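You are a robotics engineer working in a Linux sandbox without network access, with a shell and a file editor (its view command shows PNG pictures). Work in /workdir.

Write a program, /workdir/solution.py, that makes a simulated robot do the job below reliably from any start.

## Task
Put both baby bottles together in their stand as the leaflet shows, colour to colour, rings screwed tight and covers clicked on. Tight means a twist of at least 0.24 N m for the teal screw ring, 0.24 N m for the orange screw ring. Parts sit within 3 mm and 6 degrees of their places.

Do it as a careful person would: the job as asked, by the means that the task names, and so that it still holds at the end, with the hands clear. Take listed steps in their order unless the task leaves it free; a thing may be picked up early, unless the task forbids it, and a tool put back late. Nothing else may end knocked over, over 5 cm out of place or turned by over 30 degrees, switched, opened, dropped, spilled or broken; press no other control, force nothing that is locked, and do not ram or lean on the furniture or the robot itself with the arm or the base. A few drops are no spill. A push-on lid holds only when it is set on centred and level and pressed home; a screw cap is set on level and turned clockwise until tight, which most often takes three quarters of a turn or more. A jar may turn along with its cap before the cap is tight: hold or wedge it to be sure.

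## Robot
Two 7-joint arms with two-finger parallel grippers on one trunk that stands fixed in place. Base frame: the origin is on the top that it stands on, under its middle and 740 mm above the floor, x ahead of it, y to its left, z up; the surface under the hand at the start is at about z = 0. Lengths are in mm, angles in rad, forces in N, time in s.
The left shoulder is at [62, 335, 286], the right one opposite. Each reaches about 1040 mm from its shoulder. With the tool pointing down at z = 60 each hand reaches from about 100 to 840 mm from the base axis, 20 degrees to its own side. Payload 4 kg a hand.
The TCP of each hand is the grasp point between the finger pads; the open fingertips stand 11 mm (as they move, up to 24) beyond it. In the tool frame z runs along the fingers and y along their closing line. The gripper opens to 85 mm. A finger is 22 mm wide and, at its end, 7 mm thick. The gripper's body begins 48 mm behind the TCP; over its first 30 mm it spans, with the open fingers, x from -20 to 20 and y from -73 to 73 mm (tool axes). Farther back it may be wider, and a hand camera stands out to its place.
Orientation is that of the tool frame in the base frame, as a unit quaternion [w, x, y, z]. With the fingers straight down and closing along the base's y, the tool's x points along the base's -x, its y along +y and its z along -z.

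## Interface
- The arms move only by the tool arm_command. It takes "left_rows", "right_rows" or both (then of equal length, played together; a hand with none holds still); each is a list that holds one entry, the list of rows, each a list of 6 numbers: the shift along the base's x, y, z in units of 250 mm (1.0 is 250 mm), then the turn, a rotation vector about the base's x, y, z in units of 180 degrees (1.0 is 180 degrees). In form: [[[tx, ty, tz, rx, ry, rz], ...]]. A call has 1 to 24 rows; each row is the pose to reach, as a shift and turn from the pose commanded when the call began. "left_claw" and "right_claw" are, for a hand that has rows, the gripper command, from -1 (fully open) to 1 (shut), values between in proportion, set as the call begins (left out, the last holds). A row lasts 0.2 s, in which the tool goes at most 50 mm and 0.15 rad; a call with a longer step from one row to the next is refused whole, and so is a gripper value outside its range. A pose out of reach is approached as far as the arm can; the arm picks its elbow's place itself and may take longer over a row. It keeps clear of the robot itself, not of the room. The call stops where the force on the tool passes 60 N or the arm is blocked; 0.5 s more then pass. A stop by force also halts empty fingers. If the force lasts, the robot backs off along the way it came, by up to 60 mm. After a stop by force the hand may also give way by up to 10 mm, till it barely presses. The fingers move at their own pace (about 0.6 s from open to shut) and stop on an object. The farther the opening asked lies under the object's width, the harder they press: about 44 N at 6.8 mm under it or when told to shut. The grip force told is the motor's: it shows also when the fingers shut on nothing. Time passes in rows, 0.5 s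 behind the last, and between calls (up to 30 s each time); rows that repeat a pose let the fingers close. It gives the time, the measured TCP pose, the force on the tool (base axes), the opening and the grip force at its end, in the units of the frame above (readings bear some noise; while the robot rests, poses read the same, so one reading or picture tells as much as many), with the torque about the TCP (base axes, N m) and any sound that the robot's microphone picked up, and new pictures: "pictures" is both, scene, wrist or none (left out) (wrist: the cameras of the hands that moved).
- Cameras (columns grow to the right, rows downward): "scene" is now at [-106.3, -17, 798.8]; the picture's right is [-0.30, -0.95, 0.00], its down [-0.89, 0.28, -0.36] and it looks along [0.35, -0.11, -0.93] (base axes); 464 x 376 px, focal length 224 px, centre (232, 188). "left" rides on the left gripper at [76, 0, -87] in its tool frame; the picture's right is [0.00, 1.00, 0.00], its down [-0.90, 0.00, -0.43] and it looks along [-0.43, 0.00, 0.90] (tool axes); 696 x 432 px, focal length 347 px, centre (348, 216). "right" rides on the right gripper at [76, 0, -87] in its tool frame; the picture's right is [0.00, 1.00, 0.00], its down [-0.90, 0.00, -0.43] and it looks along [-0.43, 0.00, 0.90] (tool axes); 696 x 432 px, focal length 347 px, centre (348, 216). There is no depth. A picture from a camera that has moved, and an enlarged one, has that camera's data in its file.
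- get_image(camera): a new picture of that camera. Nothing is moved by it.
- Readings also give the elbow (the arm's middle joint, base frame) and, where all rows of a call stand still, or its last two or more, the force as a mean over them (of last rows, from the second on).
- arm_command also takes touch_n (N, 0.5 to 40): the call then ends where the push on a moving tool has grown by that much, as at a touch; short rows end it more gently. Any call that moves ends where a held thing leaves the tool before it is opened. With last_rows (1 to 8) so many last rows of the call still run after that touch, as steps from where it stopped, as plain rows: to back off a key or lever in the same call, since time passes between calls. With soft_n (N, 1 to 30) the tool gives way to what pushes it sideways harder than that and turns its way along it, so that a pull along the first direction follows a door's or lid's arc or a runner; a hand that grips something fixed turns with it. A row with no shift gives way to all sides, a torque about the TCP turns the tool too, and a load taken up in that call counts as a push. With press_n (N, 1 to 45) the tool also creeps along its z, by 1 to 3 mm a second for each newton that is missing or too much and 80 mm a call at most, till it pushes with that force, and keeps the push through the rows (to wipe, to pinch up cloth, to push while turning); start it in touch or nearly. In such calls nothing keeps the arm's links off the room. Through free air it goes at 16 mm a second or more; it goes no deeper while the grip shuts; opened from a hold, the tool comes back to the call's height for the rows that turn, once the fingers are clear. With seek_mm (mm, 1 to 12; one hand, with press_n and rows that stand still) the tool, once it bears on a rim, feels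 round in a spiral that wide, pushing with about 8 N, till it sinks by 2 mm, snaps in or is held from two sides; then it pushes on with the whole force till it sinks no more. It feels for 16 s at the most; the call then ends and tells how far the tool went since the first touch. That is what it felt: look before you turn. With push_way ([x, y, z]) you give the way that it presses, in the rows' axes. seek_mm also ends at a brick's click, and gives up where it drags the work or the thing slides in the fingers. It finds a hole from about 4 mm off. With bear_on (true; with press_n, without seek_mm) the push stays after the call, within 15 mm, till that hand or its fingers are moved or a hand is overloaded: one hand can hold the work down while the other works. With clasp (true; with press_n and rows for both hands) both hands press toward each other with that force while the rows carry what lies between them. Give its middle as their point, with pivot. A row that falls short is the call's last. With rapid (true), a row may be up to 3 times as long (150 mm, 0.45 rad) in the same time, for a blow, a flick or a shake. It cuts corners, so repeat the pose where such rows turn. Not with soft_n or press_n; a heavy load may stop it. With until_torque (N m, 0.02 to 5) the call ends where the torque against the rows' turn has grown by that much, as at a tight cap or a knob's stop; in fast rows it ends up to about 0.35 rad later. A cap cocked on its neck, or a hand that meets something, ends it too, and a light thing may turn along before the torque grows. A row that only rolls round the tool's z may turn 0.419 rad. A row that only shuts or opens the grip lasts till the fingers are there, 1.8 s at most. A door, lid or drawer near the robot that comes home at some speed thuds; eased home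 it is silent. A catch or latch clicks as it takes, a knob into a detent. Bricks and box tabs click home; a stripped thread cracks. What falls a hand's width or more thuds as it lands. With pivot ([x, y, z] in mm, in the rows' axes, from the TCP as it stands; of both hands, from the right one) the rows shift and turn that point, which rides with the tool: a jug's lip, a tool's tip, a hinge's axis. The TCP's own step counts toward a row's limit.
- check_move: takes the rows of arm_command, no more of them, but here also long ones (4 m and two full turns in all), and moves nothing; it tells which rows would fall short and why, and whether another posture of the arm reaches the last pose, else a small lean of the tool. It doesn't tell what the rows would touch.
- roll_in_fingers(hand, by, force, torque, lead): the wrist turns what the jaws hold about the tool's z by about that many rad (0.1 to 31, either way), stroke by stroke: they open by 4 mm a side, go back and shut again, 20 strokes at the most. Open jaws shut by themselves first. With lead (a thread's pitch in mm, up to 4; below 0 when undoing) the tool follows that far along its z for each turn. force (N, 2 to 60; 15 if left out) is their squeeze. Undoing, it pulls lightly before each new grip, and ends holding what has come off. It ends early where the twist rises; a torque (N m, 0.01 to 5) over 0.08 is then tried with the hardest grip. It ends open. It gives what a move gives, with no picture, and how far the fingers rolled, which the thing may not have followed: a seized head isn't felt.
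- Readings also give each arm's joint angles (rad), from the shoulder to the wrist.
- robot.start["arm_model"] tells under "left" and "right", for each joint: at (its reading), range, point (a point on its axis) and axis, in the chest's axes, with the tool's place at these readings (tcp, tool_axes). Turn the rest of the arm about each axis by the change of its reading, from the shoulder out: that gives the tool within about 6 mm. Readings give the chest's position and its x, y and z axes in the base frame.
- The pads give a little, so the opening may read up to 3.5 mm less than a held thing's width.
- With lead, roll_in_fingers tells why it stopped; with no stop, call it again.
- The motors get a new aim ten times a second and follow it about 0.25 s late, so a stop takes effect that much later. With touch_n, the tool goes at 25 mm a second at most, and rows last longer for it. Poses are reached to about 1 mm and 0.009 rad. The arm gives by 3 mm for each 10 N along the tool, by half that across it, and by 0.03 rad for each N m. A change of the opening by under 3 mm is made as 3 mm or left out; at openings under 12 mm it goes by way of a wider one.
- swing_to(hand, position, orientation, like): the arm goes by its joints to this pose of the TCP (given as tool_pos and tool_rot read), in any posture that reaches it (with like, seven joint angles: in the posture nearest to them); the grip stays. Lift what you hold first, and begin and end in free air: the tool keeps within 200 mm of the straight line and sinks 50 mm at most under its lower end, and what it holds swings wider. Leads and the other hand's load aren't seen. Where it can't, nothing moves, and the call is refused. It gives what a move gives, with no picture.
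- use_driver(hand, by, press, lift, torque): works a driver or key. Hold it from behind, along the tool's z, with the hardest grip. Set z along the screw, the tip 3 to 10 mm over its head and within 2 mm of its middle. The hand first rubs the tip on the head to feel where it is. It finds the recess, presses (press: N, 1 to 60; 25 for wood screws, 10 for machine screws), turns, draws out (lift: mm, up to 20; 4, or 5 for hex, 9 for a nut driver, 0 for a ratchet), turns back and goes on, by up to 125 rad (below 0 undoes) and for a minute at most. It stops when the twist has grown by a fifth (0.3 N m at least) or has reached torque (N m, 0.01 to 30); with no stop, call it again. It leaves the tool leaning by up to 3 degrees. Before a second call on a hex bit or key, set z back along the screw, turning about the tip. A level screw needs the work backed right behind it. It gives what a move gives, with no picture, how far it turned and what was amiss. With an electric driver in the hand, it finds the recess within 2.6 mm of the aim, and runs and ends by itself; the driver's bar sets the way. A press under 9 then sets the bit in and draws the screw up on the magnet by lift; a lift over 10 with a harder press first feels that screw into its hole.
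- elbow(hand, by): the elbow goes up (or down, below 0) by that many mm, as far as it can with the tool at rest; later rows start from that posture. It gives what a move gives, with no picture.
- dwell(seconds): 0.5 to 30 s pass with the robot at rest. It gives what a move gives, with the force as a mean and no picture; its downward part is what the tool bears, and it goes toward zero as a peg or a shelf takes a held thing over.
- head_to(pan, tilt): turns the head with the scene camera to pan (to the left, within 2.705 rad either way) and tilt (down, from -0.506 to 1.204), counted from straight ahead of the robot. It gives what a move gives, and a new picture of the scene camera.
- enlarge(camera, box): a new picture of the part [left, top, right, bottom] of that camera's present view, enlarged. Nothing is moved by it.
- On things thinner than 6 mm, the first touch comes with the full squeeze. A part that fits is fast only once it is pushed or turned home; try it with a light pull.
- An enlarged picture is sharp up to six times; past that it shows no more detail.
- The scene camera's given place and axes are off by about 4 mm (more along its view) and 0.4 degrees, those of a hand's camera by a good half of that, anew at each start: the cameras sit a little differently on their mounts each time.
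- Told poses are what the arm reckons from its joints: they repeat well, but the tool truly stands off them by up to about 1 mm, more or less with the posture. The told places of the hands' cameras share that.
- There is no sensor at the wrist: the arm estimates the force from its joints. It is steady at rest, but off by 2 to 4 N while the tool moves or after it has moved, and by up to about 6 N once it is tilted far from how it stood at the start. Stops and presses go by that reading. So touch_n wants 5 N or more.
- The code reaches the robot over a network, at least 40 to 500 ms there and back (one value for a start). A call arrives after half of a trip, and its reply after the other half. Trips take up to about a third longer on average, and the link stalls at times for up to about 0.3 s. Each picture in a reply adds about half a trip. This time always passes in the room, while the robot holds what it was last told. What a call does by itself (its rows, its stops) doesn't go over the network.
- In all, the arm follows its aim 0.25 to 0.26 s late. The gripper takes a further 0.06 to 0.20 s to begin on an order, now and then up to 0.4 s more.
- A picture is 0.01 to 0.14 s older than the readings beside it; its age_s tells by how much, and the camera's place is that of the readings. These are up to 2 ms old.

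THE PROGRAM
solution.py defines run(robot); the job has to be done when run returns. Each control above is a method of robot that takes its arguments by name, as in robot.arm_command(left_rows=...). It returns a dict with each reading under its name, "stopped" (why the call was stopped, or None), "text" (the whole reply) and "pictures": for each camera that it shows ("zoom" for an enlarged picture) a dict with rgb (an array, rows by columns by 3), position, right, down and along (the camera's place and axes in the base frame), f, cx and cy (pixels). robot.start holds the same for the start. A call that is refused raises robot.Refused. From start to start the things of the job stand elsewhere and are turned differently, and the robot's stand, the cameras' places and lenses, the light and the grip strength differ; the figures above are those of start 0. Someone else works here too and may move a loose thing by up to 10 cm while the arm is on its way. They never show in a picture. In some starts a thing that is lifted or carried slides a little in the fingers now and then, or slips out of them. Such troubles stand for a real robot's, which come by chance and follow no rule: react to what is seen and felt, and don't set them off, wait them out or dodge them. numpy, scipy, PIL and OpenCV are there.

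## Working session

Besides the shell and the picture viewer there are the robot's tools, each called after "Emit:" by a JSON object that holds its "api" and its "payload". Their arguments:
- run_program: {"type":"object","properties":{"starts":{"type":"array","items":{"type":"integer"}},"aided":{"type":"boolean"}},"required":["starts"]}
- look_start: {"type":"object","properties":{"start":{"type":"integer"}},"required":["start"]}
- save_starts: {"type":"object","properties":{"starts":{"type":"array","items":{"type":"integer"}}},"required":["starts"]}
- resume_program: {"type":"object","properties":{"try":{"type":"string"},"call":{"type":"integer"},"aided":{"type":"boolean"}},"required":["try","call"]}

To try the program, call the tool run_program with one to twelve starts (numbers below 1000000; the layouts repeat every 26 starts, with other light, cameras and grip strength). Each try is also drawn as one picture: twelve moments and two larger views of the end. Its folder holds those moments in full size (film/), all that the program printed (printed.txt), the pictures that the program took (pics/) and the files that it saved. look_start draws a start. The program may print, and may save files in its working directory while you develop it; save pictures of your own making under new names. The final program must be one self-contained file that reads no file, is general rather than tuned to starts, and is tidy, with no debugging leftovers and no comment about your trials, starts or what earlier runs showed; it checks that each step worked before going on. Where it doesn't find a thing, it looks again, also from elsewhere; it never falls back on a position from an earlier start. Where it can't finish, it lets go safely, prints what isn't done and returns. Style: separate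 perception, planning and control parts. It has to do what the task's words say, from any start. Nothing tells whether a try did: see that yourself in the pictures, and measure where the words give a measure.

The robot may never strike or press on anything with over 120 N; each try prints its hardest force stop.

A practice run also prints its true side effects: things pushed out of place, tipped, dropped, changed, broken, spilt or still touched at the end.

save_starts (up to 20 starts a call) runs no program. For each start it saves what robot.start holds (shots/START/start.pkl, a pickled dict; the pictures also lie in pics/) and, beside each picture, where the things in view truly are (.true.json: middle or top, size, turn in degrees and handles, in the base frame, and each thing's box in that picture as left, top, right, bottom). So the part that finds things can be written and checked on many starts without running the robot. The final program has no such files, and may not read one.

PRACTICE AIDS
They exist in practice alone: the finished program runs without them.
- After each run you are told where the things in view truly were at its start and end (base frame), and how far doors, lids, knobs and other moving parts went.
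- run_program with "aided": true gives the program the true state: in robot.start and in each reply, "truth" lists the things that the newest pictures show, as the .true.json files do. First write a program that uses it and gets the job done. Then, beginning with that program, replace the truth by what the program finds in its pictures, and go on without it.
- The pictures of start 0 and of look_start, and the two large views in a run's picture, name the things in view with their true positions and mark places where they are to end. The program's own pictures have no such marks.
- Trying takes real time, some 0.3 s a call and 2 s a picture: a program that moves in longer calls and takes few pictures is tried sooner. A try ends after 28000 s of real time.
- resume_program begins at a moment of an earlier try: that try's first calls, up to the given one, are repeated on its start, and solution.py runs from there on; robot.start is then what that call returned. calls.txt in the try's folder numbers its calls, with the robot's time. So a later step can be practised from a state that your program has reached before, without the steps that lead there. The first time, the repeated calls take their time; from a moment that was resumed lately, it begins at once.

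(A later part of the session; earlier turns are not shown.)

```bash
cd /workdir; wc src/*.py dev/*.py dev/*.sh; cat src/a_geometry.py src/b_shapes.py
```

```text
   104    433   3402 src/a_geometry.py
   187   1382   9597 src/b_shapes.py
   528   3705  30457 src/c_perception.py
   604   4319  34158 src/d_planning.py
   145    703   6516 src/e_control.py
   492   2371  23696 src/f_job.py
    11     48    795 dev/aid.py
    60    250   3788 dev/aid_eyes.py
    22     78   1558 dev/body.py
     3      8    345 dev/build_aid.py
   355   2351  19238 dev/c_old.py
    37    167   2370 dev/collect.py
    33    283   3757 dev/common.py
    10     33    681 dev/crop.py
    10     53    561 dev/crops.py
    32    139   2303 dev/debug.py
     8     22    303 dev/ed.py
    15    116   1172 dev/follow.py
    34    128   2371 dev/inject.py
    16     41    666 dev/kin0.py
    77    563   4490 dev/kin1.py
    38    163   2566 dev/lib.py
    29    107   1730 dev/lib0.py
    10     29    529 dev/list.py
    14     56    749 dev/mont.py
    19     53    891 dev/offline.py
    19     50   1197 dev/ortho.py
    23     98   1826 dev/profile.py
  1283   7204  64402 dev/sol_aided_020.py
    30    111   1825 dev/stats.py
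     8     24    602 dev/t.py
    26     83   1601 dev/t_cal.py
    23     97   1392 dev/t_camtruth.py
    14     53    973 dev/t_col.py
    28    237   2700 dev/t_disc.py
    26    134   1688 dev/t_drop.py
    10     36    657 dev/t_far.py
    20     71   1172 dev/t_far2.py
    12     33    736 dev/t_fing.py
    20     74   1409 dev/t_hand.py
    20     63   1012 dev/t_plan.py
    22    127   1518 dev/t_prof.py
    20     90   1215 dev/t_scale.py
    10     36    711 dev/t_seed.py
    19     67   1336 dev/t_show.py
    32    107   1974 dev/t_slide.py
    23    106   1448 dev/t_stack.py
    22     95   1242 dev/t_star.py
    38     99   1939 dev/t_stars.py
    17     51    851 dev/t_steady.py
    13     43    973 dev/t_swing.py
     7     36    636 dev/t_table.py
    16     70   1282 dev/t_tmp.py
    29    114   1674 dev/t_wrist.py
    18     79    866 dev/t_yaw.py
    15     67    880 dev/tr.py
     8     33    355 dev/truth.py
    15     60   1020 dev/views.py
     1     16    132 dev/build.sh
     2     21    200 dev/build_inj.sh
     2     24    174 dev/log.sh
     2     75    424 dev/sum.sh
  4786  27385 262731 total
"""Puts two baby bottles together in their stand.

The file has five parts: geometry and the shapes of the things, perception, planning, control, and the job.
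Lengths are in mm, angles in rad, forces in N. A pose is a 4 x 4 matrix.
"""
from contextlib import contextmanager
from dataclasses import dataclass, field, replace

import cv2
import numpy as np
from scipy import ndimage
from scipy.spatial.transform import Rotation

# ======================================================================================================================
# Geometry
# ======================================================================================================================

X, Y, Z = np.eye(3)
ORIGIN = np.zeros(3)


def unit(v):
    v = np.asarray(v, float)
    return v / np.maximum(np.linalg.norm(v, axis=-1, keepdims=True), 1e-12)


def rot_about(axis, angle):
    """Rotation matrices about one unit axis, for an angle or an array of angles."""
    x, y, z = axis
    k = np.array([[0, -z, y], [z, 0, -x], [-y, x, 0.0]])
    angle = np.asarray(angle, float)[..., None, None]
    return np.eye(3) + np.sin(angle) * k + (1 - np.cos(angle)) * (k @ k)


def rot_between(a, b):
    """The least rotation that takes one direction into another."""
    cross = np.cross(a, b)
    return rot_about(unit(cross), np.arctan2(np.linalg.norm(cross), a @ b))


def frame(pos=ORIGIN, rot=np.eye(3)):
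    pos, rot = np.asarray(pos, float), np.asarray(rot, float)
    pose = np.zeros(np.broadcast_shapes(pos.shape[:-1], rot.shape[:-2]) + (4, 4))
    pose[..., :3, :3], pose[..., :3, 3], pose[..., 3, 3] = rot, pos, 1
    return pose


def turn(axis, angle):
    return frame(ORIGIN, rot_about(axis, angle))


def moved(pose, shift):
    return frame(pose[..., :3, 3] + shift, pose[..., :3, :3])


def backed(tool, distance):
    """A tool pose drawn back along its fingers."""
    return moved(tool, -distance * tool[..., :3, 2])


def apply(pose, points):
    return points @ np.swapaxes(pose[..., :3, :3], -1, -2) + pose[..., None, :3, 3]


def along(pos, axis):
    """The pose with z along the axis and y level."""
    axis = unit(axis)
    side = unit(np.cross(Z, axis)) if abs(axis[2]) < 0.99999 else Y
    side = unit(side - axis * (side @ axis))
    return frame(pos, np.c_[np.cross(side, axis), side, axis])


def tilt_of(pose):
    return float(np.arccos(np.clip(pose[2, 2], -1, 1)))


def distance(a, b):
    return float(np.linalg.norm(a[:3, 3] - b[:3, 3]))


def circle(radius, height, x=0.0, y=0.0, count=48):
    angle = np.linspace(0, 2 * np.pi, count, endpoint=False)
    return np.c_[x + radius * np.cos(angle), y + radius * np.sin(angle), np.full(count, float(height))]


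def lathe(*profile, x=0.0):
    """Points of a convex body of revolution, from pairs of radius and height."""
    return np.concatenate([circle(radius, height, x) for radius, height in profile])


def box(xs, ys, zs):
    return np.array([(x, y, z) for x in xs for y in ys for z in zs], float)


DIRECTIONS = np.concatenate([circle(np.cos(e), np.sin(e), count=16) for e in np.radians([-68, -45, -20, 0, 20, 45, 68])]
                            + [[Z, -Z]])


def sleeve(centres, radii):
    """Convex pieces, each the hull of two balls that follow one another."""
    balls = np.array(centres)[:, None] + np.array(radii)[:, None, None] * DIRECTIONS
    return list(np.concatenate([balls[1:], balls[:-1]], axis=1))


# ======================================================================================================================
# The things. Each is a union of convex pieces, with its origin in the middle of its lower end and z along its axis.
# ======================================================================================================================

COLOURS = ("teal", "orange")
WELLS = {"teal": -48.0, "orange": 48.0}  # along the stand's x, which points to its rounder end
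ORDER = ("bottle", "vent", "teat", "ring", "cover")

TABLE = (1300, 830)
PLATE = np.concatenate([circle(r, h, x, y) for h in (0, 6) for r, x, s in ((20, -70, 22), (40, 50, 2)) for y in (s, -s)])
SHAPES = {
    "table": [box((-1, 1), (-1, 1), (0,)) * (*TABLE, 0) / 2],
    "stand": [PLATE] + [lathe((32.5, 6), (32.5, 34), x=x) for x in WELLS.values()],
    "bottle": [lathe((23, 0), (25.5, 3), (26.7, 12), (26.7, 78), (26, 84.5), (20, 90.3)), lathe((20.2, 90.3), (20.2, 106.3))],
    "vent": [lathe((3.5, 0.6), (3.5, 70)), lathe((3.5, 70), (14.5, 85.5), (16, 88.5), (16, 91.5)),
             lathe((19.2, 91.5), (19.2, 94)), lathe((8.5, 94), (8.5, 103), (7, 106))],
    "teat": [lathe((19.2, 0), (19.2, 2.5)), lathe((14.8, 2.5), (14.8, 8.5), (13, 14.5), (6, 20)),
             lathe((5.2, 20), (5.7, 31), (5.3, 33.3), (3, 35.7))],
    "ring": [lathe((26.3, 0), (26.2, 8.5)), lathe((23.9, 8.5), (23.9, 18.4), (22, 20.4))],
    "cover": [lathe((26.4, 0), (26, 15), (25.4, 25), (24.1, 30), (20, 40.8), (13.7, 45.2), (4, 47))],
    "holder": [lathe((30, 0), (30, 5)), lathe((8, 5), (8, 66))],
    "leaflet": [np.r_[box((-210, 210), (-96, 96), (0,)), box((-210, 210), (38,), (265,))]],
}


@dataclass(frozen=True)
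class Fitting:
    """How a kind of part is gripped and where it goes."""
    seat: float  # height of its origin above the table when it is set on
    entry: float  # how far it is lowered into or over what lies under it
    grip_at: float  # height on the part of the lowest point of the fingers
    width: float  # its width there
    squeeze: float  # the opening asked to hold it
    leans: tuple  # angles between the fingers and its axis, the best first
    depth: float = 5  # how far inside the pads' edges its axis runs


UPRIGHT_LEANS = (0, 0.3, -0.3, 0.6, -0.6, 0.8, 0.95, 1.1, 1.3, 1.5)
FITTINGS = {
    "bottle": Fitting(7, 28, 91.5, 40.4, 35, UPRIGHT_LEANS),
    "vent": Fitting(21, 94, 79.5, 38.4, 33, (-0.7, -0.9, -0.5, -1.1, 1.2, 1.4, -0.3), 10),
    "teat": Fitting(115, 13, 3.5, 29.6, 24, UPRIGHT_LEANS),
    "ring": Fitting(106, 46, 1.5, 53, 47, UPRIGHT_LEANS),
    "cover": Fitting(109.5, 43, 2.5, 53.4, 49.5, UPRIGHT_LEANS),
    "holder": Fitting(0, 0, 30, 16, 11, UPRIGHT_LEANS),
}
RESTS = {  # the tilts at which a kind of thing lies still, the usual one first
    "bottle": (0, 1.57), "vent": (1.4,), "teat": (0, 1.97), "ring": (0, 1.75, np.pi), "cover": (0, 1.62, np.pi),
    "stand": (0,), "holder": (0,),
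}
BELLIES = {"bottle": (50, 53), "teat": (1.3, 38.4), "ring": (4.3, 53), "cover": (10, 53)}  # height and width
SOFT = ("teat", "cover")
RING_TIGHT = 100.4  # height of a ring that is screwed home
RING_LEDGE = 8.5
RIM = 113.3  # height of a bottle's rim in the stand
UNKNOWN = 30.0**2 * np.eye(2)


@dataclass(eq=False)
class Thing:
    kind: str
    pose: np.ndarray
    colour: str = None
    well: str = None  # the colour of the well in which it is mounted
    done: bool = False  # whether it is mounted for good
    home: np.ndarray = None  # where it stood before it was slid aside
    doubt: np.ndarray = field(default_factory=lambda: UNKNOWN)  # the covariance of its place on the table

    def pieces(self):
        return [apply(self.pose, piece) for piece in SHAPES[self.kind]]

    def middle(self):
        return apply(self.pose, np.concatenate(SHAPES[self.kind]).mean(axis=0)[None])[0]

    def __str__(self):
        return f"{self.colour} {self.kind}" if self.colour else self.kind


def resting(kind, pose):
    """The nearest pose in which a thing lies still on the table, with its middle over the same place."""
    tilt = min(RESTS[kind], key=lambda rest: abs(rest - tilt_of(pose)))
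    axis = (turn(Z, np.arctan2(pose[1, 2], pose[0, 2])) @ turn(Y, tilt))[:3, 2]
    thing = Thing(kind, frame(ORIGIN, rot_between(pose[:3, 2], axis) @ pose[:3, :3]))
    x, y, _ = Thing(kind, pose).middle() - thing.middle()
    return moved(thing.pose, (x, y, -np.concatenate(thing.pieces())[:, 2].min()))


class World:
    """What is known of the table: its things, and its edges that may have a wall."""

    def __init__(self):
        self.table, self.things = None, []
        self.edges = []  # (outward normal, offset, may have a wall)
        self.upset = False  # whether anything may have been tipped over
        self.lost = [Thing(kind, frame(500 * X), None if kind in ("vent", "teat", "holder") else colour)
                     for kind in FITTINGS for colour in COLOURS] + [Thing("stand", frame(500 * X))]

    def all(self, kind):
        return [thing for thing in self.things if thing.kind == kind]

    def loose(self, kind, colour):
        return [thing for thing in self.all(kind) if not thing.well and thing.colour in (None, colour)]

    def mounted(self, well):
        """What a well holds, from the bottle up."""
        return sorted((thing for thing in self.things if well and thing.well == well), key=lambda thing: ORDER.index(thing.kind))

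    def missing(self):
        return [thing for thing in self.lost if thing.kind != "holder" and not thing.well]

    def open_steps(self):
        done = {(thing.kind, thing.well) for thing in self.things + self.lost if thing.done}
        return [(kind, well) for kind in ORDER for well in COLOURS if (kind, well) not in done]

    def lose(self, thing):
        """Notes that a thing is not where it was. The stand takes along what it holds."""
        gone = [thing] + [other for other in self.things if other.well and thing.kind == "stand"]
        self.things, self.lost = [other for other in self.things if other not in gone], self.lost + gone
        thing.well, thing.done = None, False

    def regain(self, thing, pose):
        back = [other for other in self.lost if other is thing or (other.well and thing.kind == "stand")]
        self.things, self.lost = self.things + back, [other for other in self.lost if other not in back]
        thing.doubt = UNKNOWN
        self.move(thing, pose @ turn(Z, np.pi * (thing.kind == "stand" and pose[:3, 0] @ thing.pose[:3, 0] < 0)))

    def well_place(self, well):
        return apply(self.all("stand")[0].pose, WELLS[well] * X[None])[0]

    def move(self, thing, pose):
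        """Notes a loose thing's new pose. What the stand holds goes along if the wells have left it."""
        thing.pose = pose
        for well in COLOURS if thing.kind == "stand" else ():
            stack = self.mounted(well)
            if stack and np.linalg.norm((stack[0].pose[:3, 3] - self.well_place(well))[:2]) > 4:
                stack[0].doubt = thing.doubt
                self.shift_stack(well, self.well_place(well) - stack[0].pose[:3, 3])

    def shift_stack(self, well, shift):
        for thing in self.mounted(well):
            thing.pose = moved(thing.pose, shift * (1, 1, 0))

    def follow_stacks(self):
        """Keeps the stand under its two bottles."""
        if all(map(self.mounted, COLOURS)):
            teal, orange = (self.mounted(colour)[0].pose[:3, 3] * (1, 1, 0) for colour in COLOURS)
            self.all("stand")[0].pose = frame((teal + orange) / 2, rot_about(Z, np.arctan2(*(orange - teal)[1::-1])))

    def seat(self, kind, well):
        """The pose at which a part is set on."""
        stack = self.mounted(well)
        x, y, _ = stack[0].pose[:3, 3] if stack else self.well_place(well)
        return frame([x, y, FITTINGS[kind].seat])


def finger_tip(width):
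    """How far the fingertips stand beyond the TCP."""
    return 24.3 - 57.15 * (1 - np.sqrt(1 - (width / 114.3 - 0.1) ** 2))


def gripper_pieces(width):
    """The hand in the tool frame, as groups of balls (x, y, z, radius)."""
    tip, half = finger_tip(width), width / 2
    crank = 0.58 - np.arcsin((half - 5.7) / 57.15)
    pivot = np.array([half + 7.5, tip - 44.5])
    heel, knuckle = pivot + (18, -6.5), np.array([30.6 + 31.7 * np.cos(crank), -83.5 + 31.7 * np.sin(crank)])
    pad = [(x, half + y, tip - z, r) for x in (-7, 7) for y, z, r in ((3.6, 4, 3.6), (4, 13, 4), (5, 23, 5), (6, 33, 6))]
    links = [(x, *(a + t * (b - a)), 9) for x in (-6, 6)
             for a, b, steps in ((heel, knuckle, (0, 0.5, 1)), (pivot, np.array([13.2, -77.5]), (0, 0.4))) for t in steps]
    body = [(0, 16, -68, 20), (0, -16, -68, 20), (0, 0, -105, 39), (0, 0, -140, 40), (0, 0, -195, 46), (0, 0, -250, 48),
            (-42, 0, -90, 16), (-42, 0, -114, 16), (81, 0, -99, 25), (60, 20, -146, 29), (60, -20, -146, 29)]
    mirror = np.array([1, -1, 1, 1])
    return [np.array(pad), pad * mirror, np.array(links), links * mirror, np.array(body, float)]


def finger_pieces(width):
    """Convex pieces in the tool frame that cover the fingers."""
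    tip, half = finger_tip(width), width / 2
    pads = [box((-11, 11), (side * half, side * (half + 6.5)), (tip - 37.5, tip)) for side in (1, -1)]
    backs = [box((-8, 8), (side * (half + 6.5), side * (half + 13)), (tip - 45, tip - 9)) for side in (1, -1)]
    links = [balls[:, None, :3] + 13 * DIRECTIONS[::3] for balls in gripper_pieces(width)[2:4]]
    return pads + backs + [link.reshape(-1, 3) for link in links]


MAST_PIECES = sleeve([(0, 0, 0), (10, 0, 100), (-85, 0, 440)], [55, 60, 28])
```

```bash
cd /workdir; cat src/c_perception.py
```

```text
# ======================================================================================================================
# Perception: the shapes are fitted to the edges in the pictures
# ======================================================================================================================

OPPONENT = np.array([[1 / 3, 1, 0], [1 / 3, -1, -1], [1 / 3, 0, 1]])  # brightness, red over green, blue over green
BRIGHT = np.array([1.6, 0, 0])
GREENNESS = (0.03, -1, -1)  # sets a teat off from wood, grey and blue alike, also in the shade
CONTRASTS = {  # of each thing to the table top, in those three channels
    ("bottle", None): (0.25, -0.12, 0.1), ("vent", None): (0.2, -0.58, 0.54), ("teat", None): (0.45, -0.14, -0.08),
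    ("ring", "teal"): (0.1, -0.78, 0.25), ("ring", "orange"): (0.1, 0.23, -0.5), ("stand", None): (0.0, -0.22, 0.21),
    ("cover", "teal"): (0.23, -0.48, 0.21), ("cover", "orange"): (0.22, 0.055, -0.1), ("holder", None): (0.8, -0.17, 0.13),
    ("table", None): (-0.2, 0.18, -0.08),
}
CIRCLES = {  # bright edges on the upper face: radius (below 0 round a hole), height, x, and how far they show in colour
    "bottle": [(20, 106.3, 0, 0), (-17.9, 106.3, 0, 0)],
    "stand": [(radius, 34, x, 0) for radius in (32.5, -29.6) for x in WELLS.values()],
    "ring": [(-14.9, 20.4, 0, 1)],
}

BLUR = 0.6  # by how much an edge may stand off from the model's
SUNK = {"bottle": 37, "vent": RIM - 1}  # the heights up to which mounted parts are inside of others

# How far a fit may move a thing: along and about the axes of a pivot.
ON_TABLE = (15, 15, 0.05, 0.001, 0.001, 0.3)
LEVEL = (10, 10, 0.02, 0.001, 0.001, 0.001)
UPRIGHT = (10, 10, 10, 0.001, 0.001, 0.001)
ANY_WAY = (5, 5, 5, 0.02, 0.02, 0.001)


class View:
    """A picture with its camera."""

    def __init__(self, picture, robot=(), correction=ORIGIN):
        self.eye = np.array(picture["position"]) + correction
        self.axes = Rotation.from_matrix(np.c_[picture["right"], picture["down"], picture["along"]]).as_matrix()
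        self.f, self.centre = picture["f"], np.array([picture["cx"], picture["cy"]]) - 0.5
        self.rgb = cv2.GaussianBlur(picture["rgb"].astype(np.float32), (0, 0), 0.7)
        self.colour = cv2.transform(np.log(self.rgb + 12), OPPONENT.T)
        self.level = cv2.GaussianBlur(self.rgb, (0, 0), 5)
        self.robot = list(robot)  # convex pieces that hide what is behind them
        self.held = []  # convex pieces that are in front of all else

    def project(self, points):
        local = (points - self.eye) @ self.axes
        return np.clip(self.centre + self.f * local[..., :2] / np.maximum(local[..., 2:], 1), -30000, 30000)

    def depth(self, points):
        return (points - self.eye) @ self.axes[:, 2]

    def covered(self, pieces, margin=0):
        """A mask of the outlines of convex pieces."""
        mask = np.zeros(self.rgb.shape[:2], np.uint8)
        for piece in pieces:
            if self.depth(piece).max() > 10:
                hull = cv2.convexHull(self.project(piece).round().astype(np.int32))
                cv2.fillConvexPoly(mask, hull, 1)
                cv2.polylines(mask, [hull], True, 1, 2 * margin + 1)
        return mask

    def free(self, things=(), before=None):
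        """A mask of what neither the robot nor the things hide; of these only what is nearer than a point counts."""
        pieces = self.robot + [piece for thing in things for piece in thing.pieces()]
        if before is not None:
            pieces = [piece for piece in pieces if self.range(piece.mean(axis=0)) < self.range(before)]
        return 1 - self.covered(self.held + pieces, 2)

    def frames(self, thing):
        """Whether a thing is wholly in front of the camera and some of it in the picture."""
        return self.depth(np.concatenate(thing.pieces())).min() > 15 and self.covered(thing.pieces()).sum() > 100

    def range(self, point):
        return np.linalg.norm(point - self.eye)

    def read(self, image, pixels):
        """The values of an image at the pixels, which are 0 outside of it."""
        grid = pixels.astype(np.float32).reshape(len(pixels), -1, 2)
        return cv2.remap(image, grid, None, cv2.INTER_LINEAR).reshape(pixels.shape[:-1] + image.shape[2:])


def mosaic(tiles):
    """Joins enlarged pictures of one view."""
    f = tiles[0]["f"]
    scales = [f / tile["f"] for tile in tiles]
    corners = np.array([-scale * np.array([tile["cx"], tile["cy"]]) for tile, scale in zip(tiles, scales)])
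    origin = corners.min(axis=0)
    size = (corners.max(axis=0) - origin + tiles[0]["rgb"].shape[1::-1]).astype(int)
    rgb = np.zeros((size[1], size[0], 3), np.uint8)
    for tile, scale, corner in zip(tiles, scales, corners):
        warp = np.c_[scale * np.eye(2), corner - origin + (scale - 1) / 2]
        cv2.warpAffine(tile["rgb"], warp, tuple(size), rgb, borderMode=cv2.BORDER_TRANSPARENT)
    return {**tiles[0], "rgb": rgb, "cx": -origin[0], "cy": -origin[1]}


def windows(view, table):
    """The parts of the picture that, enlarged, show the table in enough detail."""
    mask = view.covered([np.r_[piece, piece + 60 * Z] for piece in table.pieces()])
    left, top, width, height = cv2.boundingRect(mask)
    size = (np.array(mask.shape[::-1]) * view.f / 680).astype(int)
    xs, ys = (np.linspace(start, start + max(0, span - step), int(span / (step - 2)) + 1).astype(int)
              for start, span, step in zip((left, top), (width, height), size))
    return [(x, y, x + size[0], y + size[1]) for x in xs for y in ys if mask[y:y + size[1], x:x + size[0]].mean() > 0.02]


def contrast(thing):
    return np.array(CONTRASTS.get((thing.kind, thing.colour)) or CONTRASTS[thing.kind, None])


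def tint(thing):
    """The weights that make a change of colour 1 if it is the thing's contrast."""
    weights = np.array(GREENNESS) if thing.kind == "teat" else contrast(thing) / np.square([0.35, 0.06, 0.06])
    return weights / (weights @ contrast(thing))


class Outline:
    """Points on the edges that a thing shows, with their normals in the picture and the change of colour across them."""

    def __init__(self, view, thing):
        self.view, pieces = view, thing.pieces()
        spacing = np.linalg.norm(np.ptp(np.concatenate(pieces), axis=0)) / 45
        loops = [piece[cv2.convexHull(view.project(piece).astype(np.float32), returnPoints=False)[:, 0]] for piece in pieces]
        hulls = [self.sides(loop) for loop in loops]
        found = []
        for loop, hull in zip(loops, hulls):
            points, normals = self.walk(loop, spacing)
            outer = np.ones(len(points), bool)
            for inward, offsets in (other for other in hulls if other is not hull):
                outer &= (view.project(points) @ inward.T - offsets).max(axis=1) > 0.7
            found.append((points[outer], normals[outer], np.tile(tint(thing), (outer.sum(), 1))))
        outer = sum(len(points) for points, _, _ in found)
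        for radius, height, x, share in CIRCLES.get(thing.kind, ()):
            loop = apply(thing.pose, circle(abs(radius), height, x))
            if unit(view.eye - loop[0]) @ thing.pose[:3, 2] > 0.25:
                points, normals = self.walk(loop[::-1], spacing)
                found.append((points, normals * np.sign(radius), np.tile(share * tint(thing) + BRIGHT, (len(points), 1))))
        points, normals, tints = (np.concatenate(column) for column in zip(*found))
        bare = points[:, 2] > (SUNK.get(thing.kind, 0) if thing.well else -np.inf)
        self.points, self.normals, self.tints = points[bare], normals[bare], tints[bare]
        blur = np.where((np.flatnonzero(bare) < outer) & (thing.kind == "bottle"), 3.0, BLUR)
        self.halves = np.maximum(1.1, blur * view.f / view.range(thing.middle()))

    def sides(self, loop):
        """The outward normals and the offsets of a convex loop's sides in the picture."""
        pixels = self.view.project(loop)
        normals = unit((np.roll(pixels, -1, axis=0) - pixels) @ [[0, -1], [1, 0]])
        return normals, (normals * pixels).sum(axis=1)

    def walk(self, loop, spacing):
        steps = np.roll(loop, -1, axis=0) - loop
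        lengths = np.linalg.norm(np.cross(steps, unit(loop - self.view.eye)), axis=1)
        ends = np.cumsum(lengths)
        at = np.arange(spacing / 2, ends[-1], spacing)
        side = np.searchsorted(ends, at)
        return loop[side] + steps[side] * (1 - (ends[side] - at) / lengths[side])[:, None], self.sides(loop)[0][side]

    def steps(self, pixels, half=0.0):
        """How strongly the colour changes as it should, across the edges at pixels of the shape (points, places, 2)."""
        across = (np.maximum(half, self.halves)[:, None] * self.normals)[:, None]
        change = self.view.read(self.view.rgb, pixels - across) - self.view.read(self.view.rgb, pixels + across)
        change /= self.view.read(self.view.level, pixels) + 12
        return np.maximum(np.einsum("npc,nc->np", change, self.tints @ OPPONENT.T), 0)


@dataclass
class Match:
    pose: np.ndarray
    score: float  # the share of the edges in sight that the picture bears out
    shown: float  # the share of the edges that are in sight

    def holds(self):
        return self.shown > 0.25 and self.score > 0.46 + 0.2 * max(0, 1 - self.shown / 0.6)

    def fails(self):
        return self.shown > 0.5 and not self.holds()

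    def worth(self):
        return self.score * min(1, self.shown + 0.35)


def in_sight(view, free, pixels):
    inside = np.all((pixels > 2) & (pixels < np.array(free.shape[::-1]) - 3), axis=-1)
    return inside & (view.read(free, pixels) > 0)


def scan(view, thing, free, shifts):
    """The best matches of a thing on a grid of shifts."""
    outline, flat = Outline(view, thing), shifts.reshape(-1, 3)
    pixels = view.project(outline.points[:, None] + flat)
    half = 0.6 * np.linalg.norm(flat[1] - flat[0]) * view.f / view.range(thing.middle())
    sight = in_sight(view, free, pixels)
    sums = (np.minimum(outline.steps(pixels, half) / 0.6, 1) * sight).sum(axis=0)
    scores = sums / (sight.sum(axis=0) + 0.15 * len(sight)) - 0.03 * np.linalg.norm(flat, axis=1) / np.abs(flat).max()
    peaks = np.flatnonzero(scores == ndimage.maximum_filter(scores.reshape(shifts.shape[:2]), 3).ravel())
    return [Match(moved(thing.pose, flat[i]), scores[i], sight[:, i].mean()) for i in peaks[np.argsort(-scores[peaks])[:3]]]


def fit(view, thing, free, slack, pivot=None):
    """Draws a thing onto the edges next to its own."""
    pivot = frame(thing.middle()) if pivot is None else pivot
    local, change, offsets = np.linalg.inv(pivot) @ thing.pose, np.zeros(6), np.arange(-8.0, 9)
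    prior = 1 / np.square(slack)
    for spread in (3.5, 2.5, 2, 1.5, 1.2, 1.2, 1.2, 0):
        pose = pivot @ frame(change[:3], Rotation.from_rotvec(change[3:]).as_matrix()) @ local
        outline = Outline(view, replace(thing, pose=pose))
        pixels = view.project(outline.points)
        sight = in_sight(view, free, pixels)
        steps = outline.steps(pixels[:, None] + offsets[:, None] * outline.normals[:, None]) * sight[:, None]
        if not spread or sight.sum() < 8:
            return Match(pose, np.minimum(steps[:, 8] / 0.35, 1).sum() / max(8, sight.sum()), sight.mean())
        votes = steps**2 * np.exp(-offsets**2 / (2 * spread**2))
        misses = votes @ offsets / (votes.sum(axis=1) + 1e-6)
        weights = np.minimum(votes.sum(axis=1) / 0.2, 1) / (1 + (misses / spread)**2) * 150 / len(pixels)
        rays = np.c_[outline.normals, -((pixels - view.centre) * outline.normals).sum(axis=1) / view.f]
        pulls = (rays * view.f / np.maximum(view.depth(outline.points), 1)[:, None]) @ view.axes.T @ pivot[:3, :3]
        arms = (outline.points - pivot[:3, 3]) @ pivot[:3, :3] - change[:3]
        jac = np.c_[pulls, np.cross(arms, pulls)]
        change += np.linalg.solve((jac.T * weights) @ jac + np.diag(prior), jac.T @ (weights * misses) - prior * change)


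def locate(view, thing, free, poses, reach, slack, pivot=None):
    """The best match of a thing near one of the poses. It is sought within reach, level or in the pivot's x-z plane."""
    pixel = view.range(Thing(thing.kind, poses[0]).middle()) / view.f
    poses = [pose for pose in poses if view.frames(Thing(thing.kind, pose))]
    while poses and reach > 2.2 * pixel:
        step = max(reach / 7.01, min(1.5 * pixel, reach / 2.01))
        shifts = plane_grid(ORIGIN, reach, step)
        shifts = shifts if pivot is None else shifts[..., [0, 2, 1]] @ pivot[:3, :3].T
        rough = [match for pose in poses for match in scan(view, replace(thing, pose=pose), free, shifts)]
        rough = sorted(rough, key=Match.worth, reverse=True)[:4]
        poses, reach = [match.pose for match in rough if match.worth() >= 0.8 * rough[0].worth()], step
    return max((fit(view, replace(thing, pose=pose), free, slack, pivot) for pose in poses), key=Match.worth,
               default=Match(thing.pose, 0, 0))


def plane_grid(centre, half, step):
    ticks = step * np.arange(-(half // step), half // step + 1)
    x, y = np.meshgrid(centre[0] + ticks, centre[1] + ticks)
    return np.stack([x, y, np.zeros_like(x)], axis=-1)


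def wood_votes(view):
    """An image that is 1 where the picture has the colour of the table top, -1 where not, and 0 where it is hidden."""
    red, free = np.log((view.rgb[..., 0] + 1) / (view.rgb[..., 1] + 1)), view.free()
    pixels = view.project(plane_grid((300, 0), 250, 10))
    wood, room = np.median(view.read(red, pixels)[view.read(free, pixels) > 0]), np.percentile(red, 45)
    return np.where(red > (wood + room) / 2, 1, -1).astype(np.float32) * free


def find_table(view, votes):
    """The table, with x along its length."""
    def best(angles, step):
        found = []
        for angle in angles:
            pose = turn(Z, angle)
            grid = apply(pose, plane_grid(450 * pose[0, :3], 1100, step))
            weighted = view.read(votes, view.project(grid)) / np.maximum(view.depth(grid) / 1000, 0.5)**3
            size = (round(TABLE[0] / step), round(TABLE[1] / step))
            sums = cv2.boxFilter(weighted, -1, size, borderType=cv2.BORDER_CONSTANT)
            found.append((sums.max(), angle, frame(grid.reshape(-1, 3)[np.argmax(sums)]) @ pose))
        return max(found, key=lambda option: option[0])[1:]

    angle, _ = best(np.radians(np.arange(0, 180, 5)), 20)
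    return Thing("table", best(angle + np.radians(np.arange(-4, 4.1, 0.5)), 5)[1])


def find_leaflet(view, votes, table):
    """The leaflet, where it best explains what covers the table top."""
    gains = np.where(votes > 0, -1, -votes * view.covered(table.pieces()))

    def gain(place):
        leaflet = Thing("leaflet", table.pose @ frame([*place[:2], 0]) @ turn(Z, place[2] + np.pi * (place[1] < 0)))
        return (view.covered(leaflet.pieces()) * gains).sum(), tuple(place), leaflet

    best = max(gain((x, y, 0)) for x in range(-400, 401, 50) for y in (-300, -240, -180, 180, 240, 300))
    for step in (24, 12, 12, 6):
< truncated lines 275-285 >
...ew, apply(table.pose, np.stack([x, y, 0 * x], axis=-1))
        pixels, ranges = view.project(self.points), np.linalg.norm(self.points - view.eye, axis=-1)
        self.open = (ranges < 2.3 * min(view.f, view.eye[2])) & in_sight(view, view.free(known), pixels)
        colour = view.read(view.colour, pixels)
        self.wood = np.median(colour[self.open], axis=0) if self.open.any() else ORIGIN
        self.contrast = colour - self.wood

    def smoothed(self, values, size):
        sums, weights = (cv2.GaussianBlur((image * self.open).astype(np.float32), (0, 0), size / self.STEP) for image in (values, 1))
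        return sums / (weights + 0.05)

    def spots(self, thing):
        """The places where the thing's colour stands out most from what is round it, at the height of its middle."""
        size = min(np.ptp(np.concatenate(SHAPES[thing.kind]), axis=0)[:2])
        shade = np.clip(self.contrast @ tint(thing), -1.5, 1.5) * (unlikeness(self.contrast, contrast(thing)) < 4)
        relief = (self.smoothed(shade, 0.3 * size) - self.smoothed(shade, size)) * self.open
        peaks = (relief > 0.13) & (relief == ndimage.maximum_filter(relief, int(size / self.STEP)))
        points = self.points[peaks][np.argsort(-relief[peaks])[:10]]
        return points + (self.view.eye - points) * thing.middle()[2] / self.view.eye[2]


def unlikeness(seen, usual):
    spread = 0.02 + 0.3 * np.linalg.norm(usual[1:])
    return np.linalg.norm((seen - usual) / (0.45, spread, spread), axis=-1)


def star_colour(inside):
    """The colour of a bottle's stars, from the colours within its outline; None if they do not tell."""
    _, teal, orange = np.median(inside, axis=0) - np.percentile(inside, 1, axis=0)
    return "teal" if teal > max(0.13, 1.2 * orange) else "orange" if orange > max(0.24, 2.8 * teal) else None


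def reversed_ends(view, stand, free):
    """Whether the stand's plate plainly shows its fuller corners at what is thought to be its rounder end."""
    corners = view.project(apply(stand.pose, box((-81, 81), (-33, 33), (3,))))
    sight = in_sight(view, free & (1 - view.covered(stand.pieces()[1:], 1)), corners).reshape(2, 2)
    chroma = contrast(stand) * (0, 1, 1)
    plate = (view.read(view.colour, corners) @ chroma / (chroma @ chroma)).reshape(2, 2)
    if sight.any(axis=1).all(): SEEN.append(('ends', round(plate[1, sight[1]].mean() - plate[0, sight[0]].mean(), 2)))
    return sight.any(axis=1).all() and plate[1, sight[1]].mean() - plate[0, sight[0]].mean() > 0.4


def identify(view, thing, spot, tilt, free):
    """The best match at a spot of a thing that lies at a tilt."""
    count = 24 if thing.kind in ("vent", "stand") else 12 if 0 < tilt < 3 else 1
    poses = [resting(thing.kind, turn(Z, heading) @ turn(Y, tilt)) for heading in np.arange(count) * 2 * np.pi / count]
    poses = [moved(pose, (spot - Thing(thing.kind, pose).middle()) * (1, 1, 0)) for pose in poses]
    return locate(view, replace(thing, pose=poses[0]), free, poses, max(20, 0.3 * np.ptp(np.concatenate(SHAPES[thing.kind]), axis=0).max()), ON_TABLE)


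def discover(view, table, known, wanted, tipped):
    """Things of the wanted kinds that a view shows on the table, the surest first. Some may overlap."""
    top, found = TableMap(view, table, known), []
    for kind, colour in dict.fromkeys((thing.kind, thing.colour if thing.kind != "bottle" else None) for thing in wanted):
        for spot in top.spots(Thing(kind, resting(kind, np.eye(4)), colour)):
            free = view.free(known, spot)
            for tilt in RESTS[kind][:None if tipped else 1]:
                match = identify(view, Thing(kind, None, colour), spot, tilt, free)
                thing = Thing(kind, match.pose, colour)
                inside = view.colour[(view.covered(thing.pieces()) & free) > 0]
                if match.holds() and len(inside):
                    off_colour = unlikeness(np.median(inside, axis=0) - top.wood, contrast(thing))
                    thing.colour = star_colour(inside) if kind == "bottle" else colour
                    merit = match.worth() - 0.2 * max(0, off_colour - 0.8) + 0.1 * (kind == "bottle" and thing.colour is not None)
                    LOG.append((thing, match, tilt == RESTS[kind][0], off_colour, merit))
                    if merit > 0.58:
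                        found.append((merit - 0.25 * (tilt != RESTS[kind][0]), thing))
    return [thing for _, thing in sorted(found, key=lambda pair: -pair[0])]


def weigh(view, thing, match, doubt):
    """Weighs a match against a thing's known place and its doubt. Gives the new pose and the new doubt.

    A view tells less the farther off it is and the flatter it looks; a place far from the known one is taken as it is."""
    ray, shift = thing.middle() - view.eye, (replace(thing, pose=match.pose).middle() - thing.middle())[:2]
    spread = 0.006 * np.linalg.norm(ray) / min(1, match.shown + 0.3)
    noise = spread**2 * (np.eye(2) + np.outer(ray[:2], ray[:2]) / (ray[2]**2 + 100))
    trust = np.linalg.inv(doubt + noise)
    if shift @ trust @ shift > 16:
        return match.pose, noise
    gain = doubt @ trust
    pose = moved(match.pose, np.r_[gain @ shift - shift, 0]) if np.trace(gain) > 0.3 else thing.pose
    return pose, gain @ noise + 0.5 * np.eye(2)


class Eyes:
    """Keeps the world in line with the pictures."""

    def __init__(self, world):
        self.world = world
        self.corrections = {"left": ORIGIN, "right": ORIGIN}  # of the hand cameras' places, in the tool frame

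    def hand_view(self, picture, robot, side, tool, width):
        view = View(picture, robot, tool[:3, :3] @ self.corrections[side])
        view.held = [apply(tool, piece) for piece in finger_pieces(width)]
        return view

    def calibrate(self, side, thing, views, tools):
        """Corrects a hand camera's place so that a thing, seen as the wrist rolls, stands still and on the table."""
        matches = [locate(view, thing, self.free(view, thing), [thing.pose], 12, UPRIGHT) for view in views]
        seen = np.concatenate([match.pose[:3, 3] for match in matches])
        terms = np.concatenate([np.c_[np.eye(3)[:, :2], -tool[:3, :3]] for tool in tools])
        solution = np.linalg.lstsq(terms, seen, rcond=None)[0]
        good = all(match.score > 0.7 and match.shown > 0.6 for match in matches) and np.abs(terms @ solution - seen).max() < 1.5
        DEBUG('calibrate', side, thing, solution.round(2), (terms @ solution - seen).round(2), [(round(m.score, 2), round(m.shown, 2)) for m in matches])
        if good:
            self.corrections[side] = self.corrections[side] + solution[2:]
        return good

    def room(self, view):
        """Finds the table and the leaflet. The table stands in a corner: behind the leaflet and on its right."""
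        votes = wood_votes(view)
        table = find_table(view, votes)
        leaflet = find_leaflet(view, votes, table)
        for _ in range(2):
            table.pose = fit(view, table, view.free([leaflet]), (30, 30, 0.1, 0.001, 0.001, 0.03)).pose
        self.world.things = [leaflet] + [thing for thing in self.world.things if thing.kind != "leaflet"]
        self.world.table, facing = table, leaflet.pose[:3, 0] + leaflet.pose[:3, 1]
        self.world.edges = [(normal, table.pose[:3, 3] @ normal + length / 2, normal @ facing > 0)
                            for axis, length in zip(table.pose[:3, :2].T, TABLE) for normal in (axis, -axis)]

    def free(self, view, thing):
        """A mask of the picture where nothing else hides a thing or can be taken for it."""
        others = [other for other in self.world.things if other is not thing
                  and not (thing.well and other.well == thing.well and other.kind in ("bottle", "vent"))]
        alike = [piece for other in others for piece in other.pieces()
                 if (thing.kind, other.kind, other.colour) == ("cover", "ring", thing.colour)
                 or (thing.well and (thing.kind, other.kind) == ("bottle", "leaflet"))]
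        return view.free(others, thing.middle()) & (1 - view.covered(alike, 3))

    def refit(self, view, thing):
        """Seeks a thing where it is thought to be, and close by if the view does not plainly show it there."""
        if view.range(thing.middle()) > 2 * view.f or not view.frames(thing):
            return Match(thing.pose, 0, 0)
        free, slack = self.free(view, thing), LEVEL if thing.well else ON_TABLE
        match = fit(view, thing, free, slack)
        if match.shown > 0.2 and match.score < 0.9:
            other = locate(view, thing, free, [thing.pose], 12 if thing.well else 20, slack)
            match = other if other.holds() and other.score > match.score + (0.15 if thing.well else 0) else match
        if thing.kind == "stand" and match.holds() and not any(other.well for other in self.world.things):
            match.pose = match.pose @ turn(Z, np.pi * reversed_ends(view, replace(thing, pose=match.pose), free))
        SEEN.append((str(thing), thing.well, round(match.score, 2), round(match.shown, 2), round(distance(match.pose, thing.pose), 1)))
        return match

    def note(self, view, thing, match):
        pose, thing.doubt = weigh(view, thing, match, thing.doubt)
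        self.world.move(thing, pose)

    def review(self, view):
        """Measures the things on the table anew and seeks the lost ones. Gives those that the view shows."""
        seen = []
        for thing in [thing for thing in self.world.things if thing.kind in RESTS and not thing.well]:
            match = self.refit(view, thing)
            if match.holds():
                self.note(view, thing, match)
                seen.append(thing)
            elif match.fails():
                self.world.lose(thing)
        while self.world.lost and (found := self.retrieve(view)):
            seen += found
        for well in COLOURS if self.world.all("stand") and self.world.upset else ():
            self.retrieve_seated(view, well)
        return seen

    def retrieve_seated(self, view, well):
        """Takes a lost part back into the world if the view shows it set on a well's bottle."""
        stack = self.world.mounted(well)
        for thing in self.world.missing():
            if (thing.kind,) == ORDER[len(stack):len(stack) + 1] and thing.colour in (None, well):
                seat = self.world.seat(thing.kind, well)
                part = replace(thing, pose=seat, well=well)
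                poses = [seat] + [frame([*seat[:2, 3], RING_TIGHT])] * (thing.kind == "ring")
                match = locate(view, part, self.free(view, part), poses, 5, LEVEL)
                SEEN.append(('seated? ' + str(part), round(match.score, 2), round(match.shown, 2)))
                if match.score > 0.7 and match.shown > 0.5 and view.range(part.middle()) < view.f:
                    self.world.regain(thing, frame([*seat[:2, 3], match.pose[2, 3]]))
                    thing.well = well
                    return

    def retrieve(self, view):
        """Takes lost things that the view shows back into the world."""
        world, found, taken = self.world, [], view.covered([])
        wanted = [thing for thing in world.lost if not thing.well]
        for new in discover(view, world.table, world.things, wanted, world.upset):
            mask = view.covered(new.pieces())
            alike = [thing for thing in wanted if thing not in found and thing.kind == new.kind and new.colour in (None, thing.colour)]
            if len({thing.colour for thing in alike}) == 1 and (mask & taken).sum() < 0.1 * mask.sum():
                found.append(min(alike, key=lambda thing: distance(thing.pose, new.pose)))
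                world.regain(found[-1], new.pose)
                taken |= mask
        return found

    def on_stand(self, view, well):
        """Measures anew where a well and what it holds stand. Gives False if the view shows that something is gone."""
        world, stand = self.world, self.world.all("stand")[0]
        base = self.refit(view, stand)
        if base.holds():
            self.note(view, stand, base)
        tops = {colour: self.refit(view, world.mounted(colour)[-1]) for colour in COLOURS if world.mounted(colour)}
        for colour, match in tops.items():
            bottle, top = world.mounted(colour)[0], world.mounted(colour)[-1]
            if match.holds():
                pose, bottle.doubt = weigh(view, top, match, bottle.doubt)
                world.shift_stack(colour, (pose - top.pose)[:3, 3])
                world.follow_stacks()
        if not tops.get(well, base).fails():
            return True
        if base.fails() or not any(match.holds() for match in (base, *tops.values())):
            world.lose(stand)
        elif world.mounted(well)[-1].kind == "bottle":
            return True
        else:
            world.lose(world.mounted(well)[-1])
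        self.review(view)
        return False

    def in_hand(self, view, part, tool, width):
        """Measures a held part, which may have slid in the fingers. Gives False if the view shows that it is not there.

        A slide along the line of sight changes the picture little, so it has to show more plainly than one across."""
        squeeze = tool @ np.diag([1, min(1, (width + 0.5) / FITTINGS[part.kind].width) if part.kind in SOFT else 1, 1, 1]) @ np.linalg.inv(tool)
        held, free = replace(part, pose=squeeze @ part.pose), self.free(view, part)
        still = fit(view, held, free, (2, 1, 0.02, 0.001, 0.001, 0.001), tool)
        slid = locate(view, held, free, [held.pose], 12, (5, 1, 5, 0.001, 0.001, 0.001), tool)
        margin = 0.1 + 0.2 * (unit((slid.pose - still.pose)[:3, 3]) @ unit(held.middle() - view.eye))**2
        match = slid if slid.score > still.score + margin * (distance(still.pose, held.pose) < 2) else still
        SEEN.append(('held ' + str(part), match is slid, round(still.score, 2), round(slid.score, 2), round(match.shown, 2), round(distance(still.pose, held.pose), 1), round(distance(slid.pose, still.pose), 1)))
        if match.holds():
            part.pose = match.pose @ np.linalg.inv(held.pose) @ part.pose
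        view.held += part.pieces()
        return match.score > 0.4 or match.shown < 0.5

    def set_on(self, view, part):
        """Looks how a mounted part sits, and notes it if it is askew. Gives False if it is not there."""
        free = self.free(view, part)
        right = fit(view, part, free, LEVEL)
        SEEN.append(('set ' + str(part), round(right.score, 2), round(right.shown, 2), (right.pose - part.pose)[:3, 3].round(1).tolist()))
        if not right.fails() or part.kind in SUNK:
            return not right.fails()
        other = locate(view, part, free, [moved(part.pose, rise * Z) for rise in (-5, 0, 7)], 8, ANY_WAY)
        SEEN.append(('other', round(other.score, 2), (other.pose - part.pose)[:3, 3].round(1).tolist(), round(tilt_of(other.pose), 2)))
        if other.holds():
            part.pose = other.pose
        return other.holds()
```

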